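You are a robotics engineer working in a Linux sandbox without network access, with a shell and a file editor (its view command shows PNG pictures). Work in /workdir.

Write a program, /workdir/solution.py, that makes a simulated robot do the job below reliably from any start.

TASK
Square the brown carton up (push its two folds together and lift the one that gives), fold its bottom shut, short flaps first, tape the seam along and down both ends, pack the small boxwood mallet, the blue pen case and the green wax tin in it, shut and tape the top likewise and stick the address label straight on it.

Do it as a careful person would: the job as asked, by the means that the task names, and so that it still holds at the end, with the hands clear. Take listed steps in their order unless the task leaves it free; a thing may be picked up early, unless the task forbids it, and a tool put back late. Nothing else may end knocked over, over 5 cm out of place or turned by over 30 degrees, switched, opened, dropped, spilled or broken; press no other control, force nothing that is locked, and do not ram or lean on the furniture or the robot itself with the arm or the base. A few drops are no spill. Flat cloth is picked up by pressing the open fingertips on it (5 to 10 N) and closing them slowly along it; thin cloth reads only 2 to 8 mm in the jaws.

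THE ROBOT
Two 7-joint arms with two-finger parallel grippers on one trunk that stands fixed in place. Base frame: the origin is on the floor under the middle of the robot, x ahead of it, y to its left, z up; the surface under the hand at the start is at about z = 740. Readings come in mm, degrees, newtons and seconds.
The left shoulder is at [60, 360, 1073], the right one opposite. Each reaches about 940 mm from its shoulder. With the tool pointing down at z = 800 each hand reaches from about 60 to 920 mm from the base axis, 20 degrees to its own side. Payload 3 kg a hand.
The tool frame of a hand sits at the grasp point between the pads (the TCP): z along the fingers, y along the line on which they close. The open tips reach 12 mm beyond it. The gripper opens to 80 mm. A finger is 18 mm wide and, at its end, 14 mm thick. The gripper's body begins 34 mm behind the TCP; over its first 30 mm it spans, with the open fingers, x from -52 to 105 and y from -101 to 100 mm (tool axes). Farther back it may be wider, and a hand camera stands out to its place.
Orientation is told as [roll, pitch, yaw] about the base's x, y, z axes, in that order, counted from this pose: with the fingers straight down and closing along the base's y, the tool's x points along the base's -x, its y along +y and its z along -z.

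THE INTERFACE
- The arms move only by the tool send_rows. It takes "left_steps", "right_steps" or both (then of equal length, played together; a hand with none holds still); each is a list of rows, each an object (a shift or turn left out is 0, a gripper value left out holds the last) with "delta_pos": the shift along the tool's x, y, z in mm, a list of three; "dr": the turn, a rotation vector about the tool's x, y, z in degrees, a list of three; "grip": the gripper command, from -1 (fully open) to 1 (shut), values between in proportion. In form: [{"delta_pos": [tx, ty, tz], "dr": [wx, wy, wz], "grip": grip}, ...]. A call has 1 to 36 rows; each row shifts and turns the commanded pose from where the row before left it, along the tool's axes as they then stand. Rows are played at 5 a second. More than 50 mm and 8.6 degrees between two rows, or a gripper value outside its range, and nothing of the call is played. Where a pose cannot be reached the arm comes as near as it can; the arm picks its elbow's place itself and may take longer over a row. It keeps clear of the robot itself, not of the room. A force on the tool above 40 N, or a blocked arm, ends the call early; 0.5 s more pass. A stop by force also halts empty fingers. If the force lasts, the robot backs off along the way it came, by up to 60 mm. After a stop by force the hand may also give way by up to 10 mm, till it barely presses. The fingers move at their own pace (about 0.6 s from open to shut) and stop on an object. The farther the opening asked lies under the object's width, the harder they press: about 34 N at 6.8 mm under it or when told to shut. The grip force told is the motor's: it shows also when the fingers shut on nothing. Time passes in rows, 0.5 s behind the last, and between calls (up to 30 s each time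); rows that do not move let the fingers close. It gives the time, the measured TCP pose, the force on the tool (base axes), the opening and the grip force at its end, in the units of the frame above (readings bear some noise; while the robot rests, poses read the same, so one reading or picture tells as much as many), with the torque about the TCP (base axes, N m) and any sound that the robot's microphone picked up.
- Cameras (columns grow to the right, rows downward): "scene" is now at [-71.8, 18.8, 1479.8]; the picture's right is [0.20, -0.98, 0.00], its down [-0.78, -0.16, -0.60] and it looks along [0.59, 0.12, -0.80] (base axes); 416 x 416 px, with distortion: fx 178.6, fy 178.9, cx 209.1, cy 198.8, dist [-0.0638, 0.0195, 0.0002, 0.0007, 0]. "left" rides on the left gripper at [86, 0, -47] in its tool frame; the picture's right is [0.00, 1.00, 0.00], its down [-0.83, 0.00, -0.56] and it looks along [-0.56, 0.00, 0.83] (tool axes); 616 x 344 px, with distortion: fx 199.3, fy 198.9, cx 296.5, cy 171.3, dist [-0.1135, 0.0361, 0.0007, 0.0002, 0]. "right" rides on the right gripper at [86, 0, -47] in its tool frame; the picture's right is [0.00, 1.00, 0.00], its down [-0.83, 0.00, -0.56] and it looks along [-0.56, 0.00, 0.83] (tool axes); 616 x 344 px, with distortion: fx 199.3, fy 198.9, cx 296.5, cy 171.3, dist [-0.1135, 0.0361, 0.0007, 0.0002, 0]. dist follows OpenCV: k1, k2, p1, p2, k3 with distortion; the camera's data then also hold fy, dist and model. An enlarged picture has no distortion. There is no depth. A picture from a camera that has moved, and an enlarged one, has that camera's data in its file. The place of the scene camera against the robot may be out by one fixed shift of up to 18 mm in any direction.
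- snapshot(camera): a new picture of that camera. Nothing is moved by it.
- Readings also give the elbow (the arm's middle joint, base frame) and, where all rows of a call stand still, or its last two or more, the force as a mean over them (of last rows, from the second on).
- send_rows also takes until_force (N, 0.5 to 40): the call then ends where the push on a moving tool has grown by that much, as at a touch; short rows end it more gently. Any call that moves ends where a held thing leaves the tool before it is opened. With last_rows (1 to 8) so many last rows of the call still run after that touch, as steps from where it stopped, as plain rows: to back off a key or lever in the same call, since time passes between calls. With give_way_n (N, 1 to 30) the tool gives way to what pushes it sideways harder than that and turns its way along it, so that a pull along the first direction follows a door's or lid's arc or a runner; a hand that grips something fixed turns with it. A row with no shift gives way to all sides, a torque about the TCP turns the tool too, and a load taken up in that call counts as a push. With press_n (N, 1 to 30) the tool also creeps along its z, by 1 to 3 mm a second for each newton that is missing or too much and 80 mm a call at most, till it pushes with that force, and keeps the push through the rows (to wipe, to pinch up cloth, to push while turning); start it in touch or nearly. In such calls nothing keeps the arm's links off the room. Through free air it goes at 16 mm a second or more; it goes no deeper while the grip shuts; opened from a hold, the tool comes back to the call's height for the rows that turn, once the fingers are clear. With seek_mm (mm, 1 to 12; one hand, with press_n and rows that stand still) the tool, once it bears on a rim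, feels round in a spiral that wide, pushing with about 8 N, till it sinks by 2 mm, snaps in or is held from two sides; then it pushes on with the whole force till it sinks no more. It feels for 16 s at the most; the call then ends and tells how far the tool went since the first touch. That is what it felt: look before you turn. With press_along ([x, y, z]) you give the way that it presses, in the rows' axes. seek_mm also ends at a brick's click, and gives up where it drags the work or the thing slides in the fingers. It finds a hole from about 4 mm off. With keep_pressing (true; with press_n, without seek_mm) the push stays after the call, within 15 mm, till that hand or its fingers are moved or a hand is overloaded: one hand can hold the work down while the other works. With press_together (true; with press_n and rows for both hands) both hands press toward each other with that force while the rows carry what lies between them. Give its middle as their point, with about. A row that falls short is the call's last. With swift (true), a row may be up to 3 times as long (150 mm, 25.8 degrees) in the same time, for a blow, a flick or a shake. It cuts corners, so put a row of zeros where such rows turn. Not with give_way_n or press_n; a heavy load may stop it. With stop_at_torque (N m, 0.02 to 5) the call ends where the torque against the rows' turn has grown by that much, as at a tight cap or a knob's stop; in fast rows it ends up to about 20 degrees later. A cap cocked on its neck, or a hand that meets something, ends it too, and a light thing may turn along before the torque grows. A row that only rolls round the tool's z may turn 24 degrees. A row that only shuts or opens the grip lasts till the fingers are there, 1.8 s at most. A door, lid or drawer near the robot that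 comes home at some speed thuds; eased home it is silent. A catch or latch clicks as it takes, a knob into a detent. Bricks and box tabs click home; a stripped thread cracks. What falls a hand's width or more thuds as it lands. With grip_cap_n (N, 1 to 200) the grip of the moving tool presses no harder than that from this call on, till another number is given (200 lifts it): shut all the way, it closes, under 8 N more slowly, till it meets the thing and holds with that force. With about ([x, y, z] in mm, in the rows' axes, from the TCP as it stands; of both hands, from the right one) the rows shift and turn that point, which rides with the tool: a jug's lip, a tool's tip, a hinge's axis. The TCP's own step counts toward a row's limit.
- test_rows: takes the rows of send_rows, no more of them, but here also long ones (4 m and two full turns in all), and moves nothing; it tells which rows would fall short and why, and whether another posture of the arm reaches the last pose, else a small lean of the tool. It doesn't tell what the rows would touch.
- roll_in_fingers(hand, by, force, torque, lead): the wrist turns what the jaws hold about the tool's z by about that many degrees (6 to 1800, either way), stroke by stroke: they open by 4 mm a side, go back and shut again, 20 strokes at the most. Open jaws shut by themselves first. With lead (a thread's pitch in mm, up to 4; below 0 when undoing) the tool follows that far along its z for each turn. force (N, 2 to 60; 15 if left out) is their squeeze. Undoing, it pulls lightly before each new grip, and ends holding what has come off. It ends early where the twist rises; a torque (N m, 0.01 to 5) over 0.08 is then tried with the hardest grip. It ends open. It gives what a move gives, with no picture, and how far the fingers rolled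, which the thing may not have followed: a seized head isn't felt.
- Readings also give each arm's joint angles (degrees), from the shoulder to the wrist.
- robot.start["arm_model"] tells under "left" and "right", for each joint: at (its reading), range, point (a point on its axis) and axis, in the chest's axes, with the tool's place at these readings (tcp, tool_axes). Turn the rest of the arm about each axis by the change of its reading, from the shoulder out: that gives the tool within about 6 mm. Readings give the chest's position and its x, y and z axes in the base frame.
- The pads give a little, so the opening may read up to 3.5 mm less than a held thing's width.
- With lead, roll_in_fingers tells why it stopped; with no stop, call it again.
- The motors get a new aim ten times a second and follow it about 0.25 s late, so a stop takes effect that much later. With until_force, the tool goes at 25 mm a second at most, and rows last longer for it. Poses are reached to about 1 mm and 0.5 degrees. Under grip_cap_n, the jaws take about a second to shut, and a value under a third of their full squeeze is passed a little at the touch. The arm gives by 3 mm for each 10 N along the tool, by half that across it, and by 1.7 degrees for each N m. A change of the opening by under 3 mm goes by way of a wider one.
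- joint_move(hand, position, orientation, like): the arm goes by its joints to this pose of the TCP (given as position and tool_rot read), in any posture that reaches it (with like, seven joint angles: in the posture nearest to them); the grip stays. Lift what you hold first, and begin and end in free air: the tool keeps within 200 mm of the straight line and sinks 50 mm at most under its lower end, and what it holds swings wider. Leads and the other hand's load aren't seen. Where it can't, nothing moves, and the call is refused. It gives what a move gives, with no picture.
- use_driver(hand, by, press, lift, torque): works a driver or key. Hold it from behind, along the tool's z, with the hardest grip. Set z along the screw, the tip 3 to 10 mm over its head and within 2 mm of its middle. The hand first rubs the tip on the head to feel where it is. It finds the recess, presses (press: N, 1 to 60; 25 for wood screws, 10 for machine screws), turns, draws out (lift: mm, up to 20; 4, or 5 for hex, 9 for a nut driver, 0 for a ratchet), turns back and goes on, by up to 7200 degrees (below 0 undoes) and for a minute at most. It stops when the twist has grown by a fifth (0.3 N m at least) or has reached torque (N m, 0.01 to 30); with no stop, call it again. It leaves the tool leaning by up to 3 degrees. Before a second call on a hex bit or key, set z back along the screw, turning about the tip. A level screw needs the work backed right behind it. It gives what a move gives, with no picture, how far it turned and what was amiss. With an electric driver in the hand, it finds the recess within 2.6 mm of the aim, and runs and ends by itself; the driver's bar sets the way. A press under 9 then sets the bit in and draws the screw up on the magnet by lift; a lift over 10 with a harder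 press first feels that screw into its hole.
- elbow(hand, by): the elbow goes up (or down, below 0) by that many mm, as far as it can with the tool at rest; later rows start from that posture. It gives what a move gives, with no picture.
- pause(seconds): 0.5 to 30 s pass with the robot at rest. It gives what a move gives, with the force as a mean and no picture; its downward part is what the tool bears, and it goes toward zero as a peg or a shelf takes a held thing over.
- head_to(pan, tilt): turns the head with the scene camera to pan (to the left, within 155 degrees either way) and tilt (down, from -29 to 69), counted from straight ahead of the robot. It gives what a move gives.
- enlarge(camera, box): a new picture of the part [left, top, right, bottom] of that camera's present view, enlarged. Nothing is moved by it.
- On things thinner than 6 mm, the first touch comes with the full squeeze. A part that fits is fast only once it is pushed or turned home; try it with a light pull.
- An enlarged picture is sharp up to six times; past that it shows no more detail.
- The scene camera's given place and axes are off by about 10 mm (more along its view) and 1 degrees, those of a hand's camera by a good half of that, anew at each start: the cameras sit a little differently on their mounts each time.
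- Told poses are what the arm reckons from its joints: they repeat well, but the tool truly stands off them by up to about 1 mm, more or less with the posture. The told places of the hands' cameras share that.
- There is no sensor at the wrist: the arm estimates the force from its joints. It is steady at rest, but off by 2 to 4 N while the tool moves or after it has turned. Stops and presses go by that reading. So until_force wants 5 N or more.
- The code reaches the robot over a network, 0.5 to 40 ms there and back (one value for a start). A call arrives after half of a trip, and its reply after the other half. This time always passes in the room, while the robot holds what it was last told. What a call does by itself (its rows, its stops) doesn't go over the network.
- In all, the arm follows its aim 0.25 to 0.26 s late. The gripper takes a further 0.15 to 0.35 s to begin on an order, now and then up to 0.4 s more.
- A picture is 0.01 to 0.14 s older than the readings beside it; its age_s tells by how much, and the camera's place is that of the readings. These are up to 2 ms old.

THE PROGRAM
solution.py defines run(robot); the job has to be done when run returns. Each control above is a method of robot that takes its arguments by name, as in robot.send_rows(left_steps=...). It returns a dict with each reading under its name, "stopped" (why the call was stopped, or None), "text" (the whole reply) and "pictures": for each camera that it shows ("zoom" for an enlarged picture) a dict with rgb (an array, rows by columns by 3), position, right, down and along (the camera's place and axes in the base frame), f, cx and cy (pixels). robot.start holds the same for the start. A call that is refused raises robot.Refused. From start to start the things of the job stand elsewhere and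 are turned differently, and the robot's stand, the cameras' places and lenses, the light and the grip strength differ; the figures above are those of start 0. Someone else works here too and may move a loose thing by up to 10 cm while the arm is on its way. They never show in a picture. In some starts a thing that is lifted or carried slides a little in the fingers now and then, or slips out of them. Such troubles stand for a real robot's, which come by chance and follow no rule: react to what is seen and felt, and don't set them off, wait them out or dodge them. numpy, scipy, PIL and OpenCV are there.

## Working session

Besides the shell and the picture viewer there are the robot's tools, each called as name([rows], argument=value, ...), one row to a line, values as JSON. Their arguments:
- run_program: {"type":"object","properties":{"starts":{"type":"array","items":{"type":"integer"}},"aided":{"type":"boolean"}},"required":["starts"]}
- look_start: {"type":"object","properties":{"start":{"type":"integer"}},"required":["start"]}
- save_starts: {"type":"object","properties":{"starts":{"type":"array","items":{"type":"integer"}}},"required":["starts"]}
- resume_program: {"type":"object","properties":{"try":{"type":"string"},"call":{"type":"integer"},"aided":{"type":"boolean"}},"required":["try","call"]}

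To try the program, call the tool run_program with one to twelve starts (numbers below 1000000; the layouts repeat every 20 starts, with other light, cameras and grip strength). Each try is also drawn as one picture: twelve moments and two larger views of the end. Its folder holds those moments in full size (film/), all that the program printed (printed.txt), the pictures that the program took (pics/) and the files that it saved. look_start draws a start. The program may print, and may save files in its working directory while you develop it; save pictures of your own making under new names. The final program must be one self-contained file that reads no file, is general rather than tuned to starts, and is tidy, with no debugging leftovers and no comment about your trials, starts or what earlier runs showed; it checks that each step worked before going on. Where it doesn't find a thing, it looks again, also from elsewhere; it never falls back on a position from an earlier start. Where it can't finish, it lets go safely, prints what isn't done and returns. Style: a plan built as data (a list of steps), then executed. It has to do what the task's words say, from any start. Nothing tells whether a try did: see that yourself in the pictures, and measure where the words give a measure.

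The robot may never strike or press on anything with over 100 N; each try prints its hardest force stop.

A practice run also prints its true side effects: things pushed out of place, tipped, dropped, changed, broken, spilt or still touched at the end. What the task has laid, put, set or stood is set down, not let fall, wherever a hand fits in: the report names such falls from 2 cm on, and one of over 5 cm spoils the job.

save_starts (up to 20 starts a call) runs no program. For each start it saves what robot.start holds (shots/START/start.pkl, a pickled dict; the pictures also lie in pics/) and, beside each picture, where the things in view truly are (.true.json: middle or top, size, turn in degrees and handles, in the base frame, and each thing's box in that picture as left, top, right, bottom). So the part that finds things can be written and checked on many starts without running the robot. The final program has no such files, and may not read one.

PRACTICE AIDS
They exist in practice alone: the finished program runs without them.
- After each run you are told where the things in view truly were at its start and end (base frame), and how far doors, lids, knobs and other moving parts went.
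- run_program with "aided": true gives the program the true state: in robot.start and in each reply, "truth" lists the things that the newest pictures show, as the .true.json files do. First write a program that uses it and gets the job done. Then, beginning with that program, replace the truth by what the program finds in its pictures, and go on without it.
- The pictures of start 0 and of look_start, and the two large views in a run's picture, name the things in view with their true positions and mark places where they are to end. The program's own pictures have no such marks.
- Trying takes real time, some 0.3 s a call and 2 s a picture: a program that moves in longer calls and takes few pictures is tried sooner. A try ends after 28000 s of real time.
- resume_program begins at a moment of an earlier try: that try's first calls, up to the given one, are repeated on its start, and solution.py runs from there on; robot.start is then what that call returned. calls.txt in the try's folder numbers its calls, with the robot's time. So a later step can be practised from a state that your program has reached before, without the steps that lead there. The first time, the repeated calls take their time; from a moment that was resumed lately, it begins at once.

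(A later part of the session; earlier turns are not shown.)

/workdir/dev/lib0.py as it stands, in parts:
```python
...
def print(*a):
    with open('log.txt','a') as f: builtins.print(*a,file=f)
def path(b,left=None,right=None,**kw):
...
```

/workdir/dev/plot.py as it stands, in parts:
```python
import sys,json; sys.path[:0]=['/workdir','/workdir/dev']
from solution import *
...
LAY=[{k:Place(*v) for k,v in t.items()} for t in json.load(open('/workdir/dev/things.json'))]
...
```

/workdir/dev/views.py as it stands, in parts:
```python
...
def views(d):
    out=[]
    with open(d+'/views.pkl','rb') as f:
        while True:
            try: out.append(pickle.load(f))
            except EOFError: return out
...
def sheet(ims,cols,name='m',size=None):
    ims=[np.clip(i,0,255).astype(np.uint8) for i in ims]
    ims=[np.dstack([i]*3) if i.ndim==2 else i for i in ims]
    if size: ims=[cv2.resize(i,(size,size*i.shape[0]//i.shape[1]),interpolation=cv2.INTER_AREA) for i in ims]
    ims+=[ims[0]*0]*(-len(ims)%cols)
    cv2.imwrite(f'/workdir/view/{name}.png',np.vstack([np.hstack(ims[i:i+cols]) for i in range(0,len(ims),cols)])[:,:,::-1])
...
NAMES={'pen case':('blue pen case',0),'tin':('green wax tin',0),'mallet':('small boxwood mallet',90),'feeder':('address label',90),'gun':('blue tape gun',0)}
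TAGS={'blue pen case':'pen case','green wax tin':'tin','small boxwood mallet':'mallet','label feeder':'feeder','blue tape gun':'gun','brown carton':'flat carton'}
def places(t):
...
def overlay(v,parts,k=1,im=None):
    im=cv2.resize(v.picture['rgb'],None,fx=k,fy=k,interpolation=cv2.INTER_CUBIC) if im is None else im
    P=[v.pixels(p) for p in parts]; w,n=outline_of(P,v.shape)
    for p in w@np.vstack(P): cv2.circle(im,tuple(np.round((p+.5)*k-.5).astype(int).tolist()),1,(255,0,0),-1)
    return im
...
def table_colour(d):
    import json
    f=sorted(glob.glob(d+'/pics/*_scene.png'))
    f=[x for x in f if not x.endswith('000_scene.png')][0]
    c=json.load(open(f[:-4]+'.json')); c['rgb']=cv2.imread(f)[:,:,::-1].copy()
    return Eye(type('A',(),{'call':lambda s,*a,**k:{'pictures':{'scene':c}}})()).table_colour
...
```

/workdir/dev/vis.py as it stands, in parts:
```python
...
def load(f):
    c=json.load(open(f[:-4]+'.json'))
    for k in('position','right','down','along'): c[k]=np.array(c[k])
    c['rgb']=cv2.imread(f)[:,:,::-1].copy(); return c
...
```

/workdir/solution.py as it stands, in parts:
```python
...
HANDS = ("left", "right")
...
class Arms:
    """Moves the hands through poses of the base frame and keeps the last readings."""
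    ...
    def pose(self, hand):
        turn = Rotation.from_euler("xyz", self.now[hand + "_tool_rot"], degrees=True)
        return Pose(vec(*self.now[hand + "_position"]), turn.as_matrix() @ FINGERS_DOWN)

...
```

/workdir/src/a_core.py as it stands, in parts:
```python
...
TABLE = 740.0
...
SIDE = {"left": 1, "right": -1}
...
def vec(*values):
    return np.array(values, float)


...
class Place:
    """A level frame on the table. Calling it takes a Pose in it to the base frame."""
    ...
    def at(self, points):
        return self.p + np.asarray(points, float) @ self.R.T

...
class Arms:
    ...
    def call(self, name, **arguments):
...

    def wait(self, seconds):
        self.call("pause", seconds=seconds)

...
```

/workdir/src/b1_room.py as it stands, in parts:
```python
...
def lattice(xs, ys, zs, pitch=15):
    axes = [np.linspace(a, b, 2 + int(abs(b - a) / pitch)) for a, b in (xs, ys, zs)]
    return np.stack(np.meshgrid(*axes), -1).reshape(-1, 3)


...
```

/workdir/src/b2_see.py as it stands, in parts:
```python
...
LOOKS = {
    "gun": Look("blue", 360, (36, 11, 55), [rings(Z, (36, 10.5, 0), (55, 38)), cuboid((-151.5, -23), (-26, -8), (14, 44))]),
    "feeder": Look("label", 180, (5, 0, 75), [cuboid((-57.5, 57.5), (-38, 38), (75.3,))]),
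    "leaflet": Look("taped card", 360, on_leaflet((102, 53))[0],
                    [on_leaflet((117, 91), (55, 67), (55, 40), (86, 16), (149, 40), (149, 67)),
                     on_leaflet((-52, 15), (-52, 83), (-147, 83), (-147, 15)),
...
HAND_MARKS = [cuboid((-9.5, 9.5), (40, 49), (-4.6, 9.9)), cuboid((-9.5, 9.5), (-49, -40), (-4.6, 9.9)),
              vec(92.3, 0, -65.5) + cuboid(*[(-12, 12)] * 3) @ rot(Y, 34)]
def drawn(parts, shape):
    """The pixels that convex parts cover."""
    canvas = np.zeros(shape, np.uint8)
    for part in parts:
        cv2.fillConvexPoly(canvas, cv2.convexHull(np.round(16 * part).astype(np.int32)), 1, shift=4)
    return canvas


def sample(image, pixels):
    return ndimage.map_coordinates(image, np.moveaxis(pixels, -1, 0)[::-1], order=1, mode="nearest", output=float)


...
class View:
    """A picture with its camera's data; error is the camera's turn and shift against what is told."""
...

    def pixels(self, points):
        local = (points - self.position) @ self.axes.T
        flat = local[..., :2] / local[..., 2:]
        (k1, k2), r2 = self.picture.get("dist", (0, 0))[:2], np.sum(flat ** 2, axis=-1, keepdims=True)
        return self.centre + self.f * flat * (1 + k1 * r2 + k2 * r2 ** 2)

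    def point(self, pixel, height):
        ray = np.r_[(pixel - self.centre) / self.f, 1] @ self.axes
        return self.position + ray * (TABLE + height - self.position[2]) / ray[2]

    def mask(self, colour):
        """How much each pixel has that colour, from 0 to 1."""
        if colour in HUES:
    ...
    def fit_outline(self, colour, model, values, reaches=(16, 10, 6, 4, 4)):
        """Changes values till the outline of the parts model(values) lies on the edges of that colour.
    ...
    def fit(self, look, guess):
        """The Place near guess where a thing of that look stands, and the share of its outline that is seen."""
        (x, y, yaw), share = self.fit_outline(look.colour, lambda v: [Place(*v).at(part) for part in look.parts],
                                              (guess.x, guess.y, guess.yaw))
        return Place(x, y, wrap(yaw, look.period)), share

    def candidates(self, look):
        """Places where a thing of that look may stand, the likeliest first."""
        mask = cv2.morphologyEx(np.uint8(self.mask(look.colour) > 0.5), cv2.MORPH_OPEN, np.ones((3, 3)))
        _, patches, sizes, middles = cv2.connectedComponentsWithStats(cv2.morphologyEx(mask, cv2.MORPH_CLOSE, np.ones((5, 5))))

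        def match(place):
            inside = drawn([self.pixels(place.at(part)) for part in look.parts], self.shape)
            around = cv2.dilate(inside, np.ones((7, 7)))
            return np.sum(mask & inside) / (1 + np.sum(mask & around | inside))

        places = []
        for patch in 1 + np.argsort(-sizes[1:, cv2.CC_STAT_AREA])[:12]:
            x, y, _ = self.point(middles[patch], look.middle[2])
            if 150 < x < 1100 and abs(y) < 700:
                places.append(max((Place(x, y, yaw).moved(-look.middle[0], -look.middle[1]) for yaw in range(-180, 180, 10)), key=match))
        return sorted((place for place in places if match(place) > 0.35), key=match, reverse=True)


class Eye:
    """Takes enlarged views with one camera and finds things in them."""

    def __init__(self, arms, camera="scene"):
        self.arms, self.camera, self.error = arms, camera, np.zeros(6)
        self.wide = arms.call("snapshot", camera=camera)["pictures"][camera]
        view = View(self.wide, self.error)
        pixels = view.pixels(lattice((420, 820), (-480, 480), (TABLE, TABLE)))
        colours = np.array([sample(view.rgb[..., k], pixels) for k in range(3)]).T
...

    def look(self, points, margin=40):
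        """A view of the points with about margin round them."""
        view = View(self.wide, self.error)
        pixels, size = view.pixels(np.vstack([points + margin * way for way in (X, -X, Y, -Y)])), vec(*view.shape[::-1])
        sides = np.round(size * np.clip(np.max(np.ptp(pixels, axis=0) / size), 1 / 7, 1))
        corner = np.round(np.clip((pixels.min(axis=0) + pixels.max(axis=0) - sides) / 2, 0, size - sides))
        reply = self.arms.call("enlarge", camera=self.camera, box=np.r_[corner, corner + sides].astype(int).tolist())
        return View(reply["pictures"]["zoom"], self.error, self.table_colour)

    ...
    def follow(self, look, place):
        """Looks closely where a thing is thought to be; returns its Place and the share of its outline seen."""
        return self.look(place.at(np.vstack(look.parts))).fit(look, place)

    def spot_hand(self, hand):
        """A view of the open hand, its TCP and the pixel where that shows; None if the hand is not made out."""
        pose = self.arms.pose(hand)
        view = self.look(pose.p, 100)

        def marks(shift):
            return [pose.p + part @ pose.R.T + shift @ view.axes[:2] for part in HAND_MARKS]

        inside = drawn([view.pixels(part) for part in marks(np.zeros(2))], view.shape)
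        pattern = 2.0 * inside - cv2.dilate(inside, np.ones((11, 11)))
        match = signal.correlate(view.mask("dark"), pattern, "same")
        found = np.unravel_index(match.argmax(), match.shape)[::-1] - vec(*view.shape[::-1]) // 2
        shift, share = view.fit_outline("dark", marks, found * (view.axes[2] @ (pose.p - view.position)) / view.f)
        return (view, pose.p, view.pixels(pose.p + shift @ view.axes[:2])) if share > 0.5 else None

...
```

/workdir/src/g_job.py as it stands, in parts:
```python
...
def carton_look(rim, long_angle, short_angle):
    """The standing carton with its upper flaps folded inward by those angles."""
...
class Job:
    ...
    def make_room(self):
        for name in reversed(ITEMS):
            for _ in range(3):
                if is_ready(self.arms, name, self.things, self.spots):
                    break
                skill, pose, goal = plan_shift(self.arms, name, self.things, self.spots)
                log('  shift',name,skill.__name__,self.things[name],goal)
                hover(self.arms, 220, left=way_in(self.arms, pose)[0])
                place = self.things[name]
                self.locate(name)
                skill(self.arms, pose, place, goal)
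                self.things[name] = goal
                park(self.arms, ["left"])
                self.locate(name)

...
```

View /workdir/view/m.png

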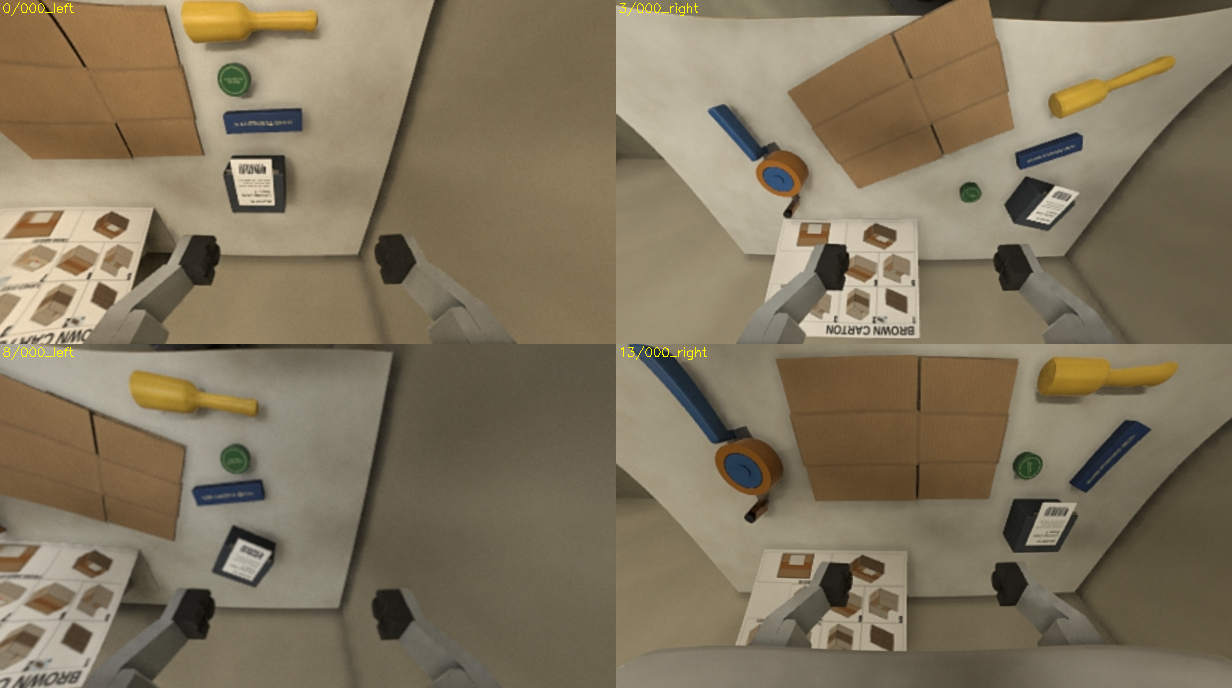

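```bash
cd /workdir && dev/mk && python3 - <<'E'
import pickle,sys
sys.path.insert(0,'/workdir')
from solution import *
np.set_printoptions(precision=2,suppress=True,linewidth=200)
for i in range(20):
    S=pickle.load(open(f'shots/{i}/start.pkl','rb')); a=Arms(type('R',(),{'start':S})); o=[i]
    for h in HANDS:
        c=S['pictures'][h]; p=a.pose(h); o+=[((c['position']-p.p)@p.R).round(),(np.array(c['along'])@p.R),round(c['f']),np.array(c['dist'])[[0,1,4]],c['rgb'].shape[:2]]
    print(*o, np.array(S['pictures']['scene']['dist'])[[0,1,4]],round(S['pictures']['scene']['f']))
E
```

```text
0 [ 86.   0. -47.] [-0.56 -0.    0.83] 199 [-0.11  0.04  0.  ] (344, 616) [ 86.   0. -47.] [-0.56 -0.    0.83] 199 [-0.11  0.04  0.  ] (344, 616) [-0.06  0.02  0.  ] 179
1 [ 86.  -1. -47.] [-0.56 -0.    0.83] 199 [-0.11  0.04  0.  ] (344, 616) [ 85.  -0. -47.] [-0.56 -0.    0.83] 199 [-0.11  0.04  0.  ] (344, 616) [-0.06  0.02  0.  ] 177
2 [ 86.   1. -47.] [-0.56  0.    0.83] 199 [-0.11  0.04  0.  ] (344, 616) [ 86.   1. -47.] [-0.56 -0.    0.83] 199 [-0.11  0.04  0.  ] (344, 616) [-0.06  0.02  0.  ] 172
3 [ 86.  -0. -47.] [-0.56  0.    0.83] 199 [-0.11  0.04  0.  ] (344, 616) [ 86.  -1. -48.] [-0.56 -0.    0.83] 199 [-0.11  0.04  0.  ] (344, 616) [-0.06  0.02  0.  ] 218
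4 [ 86.   0. -47.] [-0.56  0.    0.83] 199 [-0.11  0.04  0.  ] (344, 616) [ 86.  -0. -47.] [-0.56  0.    0.83] 199 [-0.11  0.04  0.  ] (344, 616) [-0.06  0.02  0.  ] 238
5 [ 86.   0. -47.] [-0.56  0.    0.83] 199 [-0.11  0.04  0.  ] (344, 616) [ 86.   0. -47.] [-0.56  0.    0.83] 199 [-0.11  0.04  0.  ] (344, 616) [-0.06  0.02  0.  ] 235
6 [ 86.  -1. -46.] [-0.56  0.    0.83] 199 [-0.11  0.04  0.  ] (344, 616) [ 86.  -1. -47.] [-0.56 -0.    0.83] 199 [-0.11  0.04  0.  ] (344, 616) [-0.06  0.02  0.  ] 198
7 [ 87.   0. -47.] [-0.56  0.    0.83] 199 [-0.11  0.04  0.  ] (344, 616) [ 87.  -0. -47.] [-0.56  0.    0.83] 199 [-0.11  0.04  0.  ] (344, 616) [-0.06  0.02  0.  ] 176
8 [ 86.  -1. -47.] [-0.56  0.    0.83] 199 [-0.11  0.04  0.  ] (344, 616) [ 86.  -1. -47.] [-0.56  0.    0.83] 199 [-0.11  0.04  0.  ] (344, 616) [-0.06  0.02  0.  ] 205
9 [ 85.  -0. -46.] [-0.56  0.    0.83] 199 [-0.11  0.04  0.  ] (344, 616) [ 85.   0. -47.] [-0.56  0.    0.83] 199 [-0.11  0.04  0.  ] (344, 616) [-0.06  0.02  0.  ] 222
10 [ 85.  -0. -46.] [-0.56 -0.    0.83] 199 [-0.11  0.04  0.  ] (344, 616) [ 85.   0. -47.] [-0.56 -0.    0.83] 199 [-0.11  0.04  0.  ] (344, 616) [-0.06  0.02  0.  ] 189
11 [ 85.  -0. -46.] [-0.56 -0.    0.83] 199 [-0.11  0.04  0.  ] (344, 616) [ 85.   0. -47.] [-0.56 -0.    0.83] 199 [-0.11  0.04  0.  ] (344, 616) [-0.06  0.02  0.  ] 209
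12 [ 86.  -0. -47.] [-0.56  0.    0.83] 199 [-0.11  0.04  0.  ] (344, 616) [ 86.  -0. -47.] [-0.56  0.    0.83] 199 [-0.11  0.04  0.  ] (344, 616) [-0.06  0.02  0.  ] 215
13 [ 85.   1. -46.] [-0.56  0.    0.83] 199 [-0.11  0.04  0.  ] (344, 616) [ 86.   1. -47.] [-0.56  0.    0.83] 199 [-0.11  0.04  0.  ] (344, 616) [-0.06  0.02  0.  ] 205
14 [ 86.  -0. -47.] [-0.56  0.    0.83] 199 [-0.11  0.04  0.  ] (344, 616) [ 86.  -1. -47.] [-0.56  0.    0.83] 199 [-0.11  0.04  0.  ] (344, 616) [-0.06  0.02  0.  ] 206
15 [ 85.  -0. -46.] [-0.56  0.    0.83] 199 [-0.11  0.04  0.  ] (344, 616) [ 85.  -0. -47.] [-0.56 -0.    0.83] 199 [-0.11  0.04  0.  ] (344, 616) [-0.06  0.02  0.  ] 206
16 [ 87.   0. -47.] [-0.56  0.    0.83] 199 [-0.11  0.04  0.  ] (344, 616) [ 87.  -0. -47.] [-0.56 -0.    0.83] 199 [-0.11  0.04  0.  ] (344, 616) [-0.06  0.02  0.  ] 215
17 [ 86.  -1. -46.] [-0.56 -0.    0.83] 199 [-0.11  0.04  0.  ] (344, 616) [ 85.  -1. -48.] [-0.56 -0.    0.83] 199 [-0.11  0.04  0.  ] (344, 616) [-0.06  0.02  0.  ] 204
18 [ 85.  -1. -47.] [-0.56 -0.    0.83] 199 [-0.11  0.04  0.  ] (344, 616) [ 85.  -0. -47.] [-0.56 -0.    0.83] 199 [-0.11  0.04  0.  ] (344, 616) [-0.06  0.02  0.  ] 194
19 [ 86.   0. -47.] [-0.56  0.    0.83] 199 [-0.11  0.04  0.  ] (344, 616) [ 86.   0. -48.] [-0.56  0.    0.83] 199 [-0.11  0.04  0.  ] (344, 616) [-0.06  0.02  0.  ] 175
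```

```bash
cd /workdir && cp -r src dev/bak_2 && python3 - <<'E'
import re
p='src/b2_see.py'; s=open(p).read()
a=s.index("    def candidates(self, look):")
s=s[:a]+'''    def best_shift(self, colour, parts):
        """The shift in pixels that lays the parts best on a patch of that colour."""
        inside = drawn([self.pixels(part) for part in parts], self.shape)
        match = signal.correlate(self.mask(colour), 2.0 * inside - cv2.dilate(inside, np.ones((11, 11))), "same")
        return np.unravel_index(match.argmax(), match.shape)[::-1] - vec(*self.shape[::-1]) // 2

    def find(self, look, place):
        """As fit, for a thing that may have been shifted from place."""
        middle = place.at(look.middle)
        pixel = self.pixels(middle) + self.best_shift(look.colour, [place.at(part) for part in look.parts])
        shifted = Place(*(place.p + self.point(pixel, look.middle[2]) - middle)[:2], place.yaw)
        return max((self.fit(look, guess) for guess in (place, shifted)), key=lambda fit: fit[1])

'''+s[a:]
s=s.replace('''    def point(self, pixel, height):
        ray = np.r_[(pixel - self.centre) / self.f, 1] @ self.axes
''','''    def point(self, pixel, height):
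        flat = seen = (pixel - self.centre) / self.f
        for _ in range(4):
            flat = seen / self.stretch(flat)
        ray = np.r_[flat, 1] @ self.axes
''')
s=s.replace('''    def pixels(self, points):
        local = (points - self.position) @ self.axes.T
        flat = local[..., :2] / local[..., 2:]
        (k1, k2), r2 = self.picture.get("dist", (0, 0))[:2], np.sum(flat ** 2, axis=-1, keepdims=True)
        return self.centre + self.f * flat * (1 + k1 * r2 + k2 * r2 ** 2)
''','''    def stretch(self, flat):
        (k1, k2), r2 = self.picture.get("dist", (0, 0))[:2], np.minimum(np.sum(flat ** 2, axis=-1, keepdims=True), 3.5)
        return 1 + k1 * r2 + k2 * r2 ** 2

    def pixels(self, points):
        local = (points - self.position) @ self.axes.T
        flat = local[..., :2] / np.maximum(local[..., 2:], 10)
        return self.centre + self.f * flat * self.stretch(flat)
''')
a=s.index("class Eye:"); b=s.index("    def look(self, points, margin=40):")
s=s[:a]+'''def colour_of_table(picture, xs, ys):
    view = View(picture, np.zeros(6))
    pixels = view.pixels(lattice(xs, ys, (TABLE, TABLE)))
    colours = np.array([sample(view.rgb[..., k], pixels) for k in range(3)]).T
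    return np.median(colours[colours[:, 2] > np.percentile(colours[:, 2], 35)], axis=0)


class HandEye:
    """A hand's camera. Made with the open hand high over the table: the pads show how it sits on its mount."""

    def __init__(self, arms, hand):
        self.arms, self.hand = arms, hand
        picture, pose = arms.picture(hand), arms.pose(hand)
        self.table_colour = colour_of_table(picture, (420, 650), (SIDE[hand] * 250, SIDE[hand] * 500))
        shift, share = View(picture, np.zeros(6), self.table_colour).fit_outline(
            "dark", lambda shift: [pose.p + (pad - shift) @ pose.R.T for pad in HAND_MARKS[:2]], np.zeros(3), (20, 16, 10, 6, 4))
        self.shift = shift * (share > 0.4)

    def look(self):
        return View(self.arms.picture(self.hand), np.r_[0, 0, 0, self.arms.pose(self.hand).R @ self.shift], self.table_colour)


class Eye:
    """Takes enlarged views with the scene camera and finds things in them."""

    def __init__(self, arms):
        self.arms, self.error, self.wide = arms, np.zeros(6), arms.picture("scene")
        self.table_colour = colour_of_table(self.wide, (420, 820), (-480, 480))

'''+s[b:]
s=s.replace('camera=self.camera, box','camera="scene", box')
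s=s.replace('''        return self.look(place.at(np.vstack(look.parts))).fit(look, place)
''','''        for _ in range(3):
            last, (place, share) = place, self.look(place.at(np.vstack(look.parts))).find(look, place)
            if np.linalg.norm(place.p - last.p) < 25:
                break
        return place, share
''')
a=s.index("        inside = drawn([view.pixels(part) for part in marks"); b=s.index("        shift, share = view.fit_outline(\"dark\", marks")
s=s[:a]+'        found = view.best_shift("dark", marks(np.zeros(2)))\n'+s[b:]
open(p,'w').write(s)
p='src/a_core.py'; s=open(p).read()
s=s.replace('''    def wait(self, seconds):''','''    def picture(self, camera):
        return self.call("snapshot", camera=camera)["pictures"][camera]

    def wait(self, seconds):''')
open(p,'w').write(s)
E
dev/mk; cat > /tmp/h.py <<'E'
import pickle,sys,json
sys.path[:0]=['/workdir','/workdir/dev']
from views import *
from plot import LAY
ims=[]
for i in range(20):
    S=pickle.load(open(f'shots/{i}/start.pkl','rb')); a=Arms(type('R',(),{'start':S})); a.picture=lambda h:S['pictures'][h]; o=[i]
    for h in HANDS:
        e=HandEye(a,h); v=e.look(); pose=a.pose(h)
        sh=v.fit_outline("dark", lambda shift: [pose.p + (pad - shift) @ pose.R.T for pad in HAND_MARKS[:2]], np.zeros(3),(4,))[1]
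        n='tin' if h=='left' else 'gun'
        p,s=v.find(LOOKS[n],LAY[i][n]); p0,s0=View(v.picture,np.zeros(6),e.table_colour).find(LOOKS[n],LAY[i][n])
        o+=[e.shift.round(),'%.2f'%sh,(p0.p-LAY[i][n].p)[:2].round(),(p.p-LAY[i][n].p)[:2].round(),'%.2f |'%s]
        if i<8: ims.append(overlay(v,[pose.p+pad@pose.R.T for pad in HAND_MARKS[:2]],2)[420:660,280:920])
    print(*o)
sheet(ims[:8],2)
E
python3 /tmp/h.py
```

```text
0 [-2. -1. -1.] 0.99 [-6. -2.] [-4. -3.] 0.97 | [-4.  1. -1.] 0.95 [-7.  5.] [-2.  5.] 0.98 |
1 [4. 0. 7.] 0.81 [ 5. -9.] [-2. -4.] 1.00 | [ 4.  1. -3.] 0.95 [-3.  2.] [-4.  1.] 0.97 |
2 [-3.  3. -4.] 0.90 [-9. -1.] [-5. -0.] 1.00 | [ 3.  2. -3.] 0.99 [ 5. -1.] [ 3. -3.] 1.00 |
3 [ 2. -1. -3.] 0.91 [-1.  3.] [-1. -1.] 1.00 | [ 8. -5. -2.] 0.99 [5. 5.] [-2. -1.] 0.97 |
4 [2. 3. 1.] 0.95 [ 2. -1.] [-1.  2.] 1.00 | [-2.  5.  0.] 0.93 [ 3. -1.] [4. 5.] 0.98 |
5 [-7. -5.  6.] 0.84 [-11.   4.] [-3.  0.] 0.57 | [-2. -3. -6.] 0.86 [-5. 24.] [ 0. 14.] 0.95 |
6 [-7.  3. -2.] 0.90 [-9. -5.] [-1. -2.] 1.00 | [6. 2. 4.] 0.96 [ 7. -5.] [-1. -1.] 0.99 |
7 [-8. -3.  8.] 0.82 [-1. -5.] [ 2. -1.] 1.00 | [-3. -0. -8.] 0.87 [-6.  2.] [-0. -5.] 0.98 |
8 [1. 2. 3.] 0.90 [-1. -4.] [-3. -1.] 1.00 | [3. 3. 7.] 0.89 [ 6. -0.] [ 2. 10.] 0.98 |
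9 [-9.  4.  4.] 0.84 [-10.  -8.] [-4. -2.] 1.00 | [-3. -3.  5.] 0.88 [ 7. -2.] [6. 1.] 0.98 |
10 [-8.  3. 13.] 0.86 [-0. -4.] [-1. -0.] 1.00 | [ 8. -1. -3.] 0.99 [4. 9.] [-3.  5.] 0.97 |
11 [ 5.  3. -2.] 0.91 [ 5. -2.] [ 2. -1.] 1.00 | [ 4. -7.  7.] 0.88 [0. 0.] [0. 0.] 0.00 |
12 [-2.  1.  1.] 0.79 [-2.  1.] [-1.  2.] 0.97 | [1. 4. 2.] 0.95 [ 2. -8.] [ 1. -2.] 0.93 |
13 [-2.  1.  5.] 0.72 [-0.  2.] [1. 5.] 0.97 | [  1.  -7. -14.] 0.99 [-2. 21.] [2. 2.] 0.98 |
14 [-5.  1. -4.] 0.90 [-11.   8.] [-3.  8.] 1.00 | [-12.  -3.   5.] 0.86 [-10.   5.] [-1.  9.] 0.96 |
15 [ 4.  4. -0.] 0.87 [6. 2.] [3. 6.] 1.00 | [-2.  5.  8.] 0.90 [  2. -13.] [ 4. -1.] 1.00 |
16 [-1.  5.  5.] 0.87 [-2. -9.] [-3. -2.] 1.00 | [-1. -1.  5.] 0.95 [ 4. -8.] [ 5. -5.] 0.44 |
17 [0. 9. 3.] 0.89 [  0. -13.] [ 0. -2.] 0.90 | [-0. -3. -0.] 0.97 [3. 4.] [4. 1.] 0.72 |
18 [-5. -4.  3.] 0.83 [-6.  5.] [-1.  3.] 1.00 | [-3.  1. -1.] 0.95 [0. 5.] [3. 5.] 0.97 |
19 [ 1.  7. -6.] 0.82 [ 1. -2.] [0. 4.] 1.00 | [-8.  3.  9.] 0.90 [ -5. -13.] [3. 1.] 0.28 |
```

```bash
cd /workdir && dev/sum 055 'seen box|tube|==|stand_up|spread|fold' 8 | tail -42 | cut -c1-170; cat > /tmp/b.py <<'E'
import sys; sys.path[:0]=['/workdir','/workdir/dev']
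from views import *
d='runs/055_start8'; V=views(d); tc=table_colour(d); ims=[]
for x,st in zip(V[-3:],[(0,0),(-50,0),(-50,66)]):
    v=View(x['picture'],x['error'],tc); t=x['truth']
    L=carton_look(187,*st); p,s=v.find(L,Place(470,60,8)); print(p.x,p.y,p.yaw,s,{k:(t[k].get('centre'),t[k].get('yaw'),t[k].get('now')) for k in t if 'wall' in k or k=='brown carton'})
    ims.append(overlay(v,[p.at(q) for q in L.parts]))
sheet(ims,3)
E
python3 /tmp/b.py
```

```text
8: == find the things
8: == make room
8: == slide the flat carton to where there is room
8: == square the carton up
8: == stand the carton on its top
8: tube (398,-108,0) 94 0.9
8: 71 stand_up t152 r[250,-13,945] F[-3,-5,-1] g80
8: 72 stand_up t153 r[295,-12,924] F[-1,-4,0] g80
8: 73 stand_up t158 r[474,-12,1050] F[-1,-4,-2] g12 C[429,-15,838]y-94t46 bb:-1 lw:91
8: 74 stand_up t159 r[469,-11,1046] F[-1,-4,-1] g3 C[431,-17,838]y-91t45 lw:89
8: 75 stand_up t163 r[503,-12,1012] F[-1,-5,-1] g3 C[333,-13,882]y-90t87 bb:-3 lw:88
8: 76 stand_up t167 r[469,-24,1012] F[0,0,-2] g3 C[472,145,881]y-180t87 lw:86
8: 77 stand_up t169 r[470,-25,1005] F[1,-2,1] g3 C[474,147,881]y-180t89 bb:-1
8: 78 stand_up t170 r[470,-25,1005] F[1,-1,1] g30 C[472,146,876]y180t90
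8: 79 stand_up t171 r[470,-24,1065] F[0,-1,0] g30
8: == spread the long bottom flaps
8: seen box (469,57,0) 0.85 moved [-0.8,-2.9,0.1] err [-2.8,-2.3,0.1]
8: 84 spread_long_ t187 l[470,182,1026] F[-2,-1,1] g60 r[470,-68,1026] F[-3,-6,0] g60 C[471,144,876]y-180t90 bb:-50 fb:-50
8: 85 spread_long_ t188 l[470,182,1061] F[1,-1,0] g60 r[470,-68,1061] F[-2,-3,1] g60
8: == fold the bottom shut
8: seen box (468,55,-1) 0.72 moved [-1.2,-1.8,-0.6] err [-3.0,-2.0,-0.5]
8: 90 fold_short_f t204 l[394,55,925] F[0,-1,7] g60 r[542,55,926] F[-3,-7,4] g60 C[470,144,876]y-179t90 lb:107 lw:89 rb:109
8: 91 fold_short_f t219 rF[-2,-7,4] lb:108
8: 92 fold_short_f t221 l[382,56,1042] F[0,-1,-1] g60 r[554,54,1042] F[-3,-6,-1] g60 C[469,144,876]y-179t90 lb:64 rb:65
8: seen box (470,55,0) 0.80 moved [2.3,0.0,1.0] err [-0.3,-2.0,-0.5]
8: 96 fold_long_fl t232 l[470,86,972] F[-2,-1,0] g80 r[471,-147,955] F[-3,-4,1] g60 C[470,144,876]y-179t90 lb:66 rb:66
8: 97 fold_long_fl t234 l[470,86,924] F[-1,-1,5] g80 r[471,-114,956] F[0,-5,0] g60 lb:102 lw:88 rb:101
8: 98 fold_long_fl t238 r[470,-5,977] F[-2,-6,6] g60 C[470,145,876]y-179t90 bb:42
8: 99 fold_long_fl t240 l[470,101,1018] F[-1,-1,0] g60 rF[-1,-6,5] C[470,146,876]y-179t90 bb:41 lb:85 rb:88
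8: 103 fold_long_fl t250 l[471,115,977] F[-1,2,6] g60 rF[-1,-7,1] C[469,149,876]y180t90 bb:38 fb:48 lb:87 lw:90 rb:87
8: 104 fold_long_fl t253 l[471,98,945] F[-3,0,7] g60 r[470,12,945] F[2,-2,9] g60 C[469,147,876]y180t90 bb:88 bt:1 fb:89 lb:90 rb:90
8: 105 fold_long_fl t263 rF[2,-2,8]
8: 106 fold_long_fl t266 l[471,122,1041] F[-1,-1,0] g60 r[470,-12,1041] F[0,-6,1] g60 C[469,148,876]y-180t90 bb:48 fb:49 lb:88 rb:87Traceback (most recent call last):
  File "/tmp/b.py", line 3, in <module>
    d='runs/055_start8'; V=views(d); tc=table_colour(d); ims=[]
                                        ~~~~~~~~~~~~^^^
  File "/workdir/dev/views.py", line 36, in table_colour
    return Eye(type('A',(),{'call':lambda s,*a,**k:{'pictures':{'scene':c}}})()).table_colour
           ~~~^^^^^^^^^^^^^^^^^^^^^^^^^^^^^^^^^^^^^^^^^^^^^^^^^^^^^^^^^^^^^^^^^^
  File "/workdir/solution.py", line 575, in __init__
    self.arms, self.error, self.wide = arms, np.zeros(6), arms.picture("scene")
                                                          ^^^^^^^^^^^^
AttributeError: 'A' object has no attribute 'picture'
```

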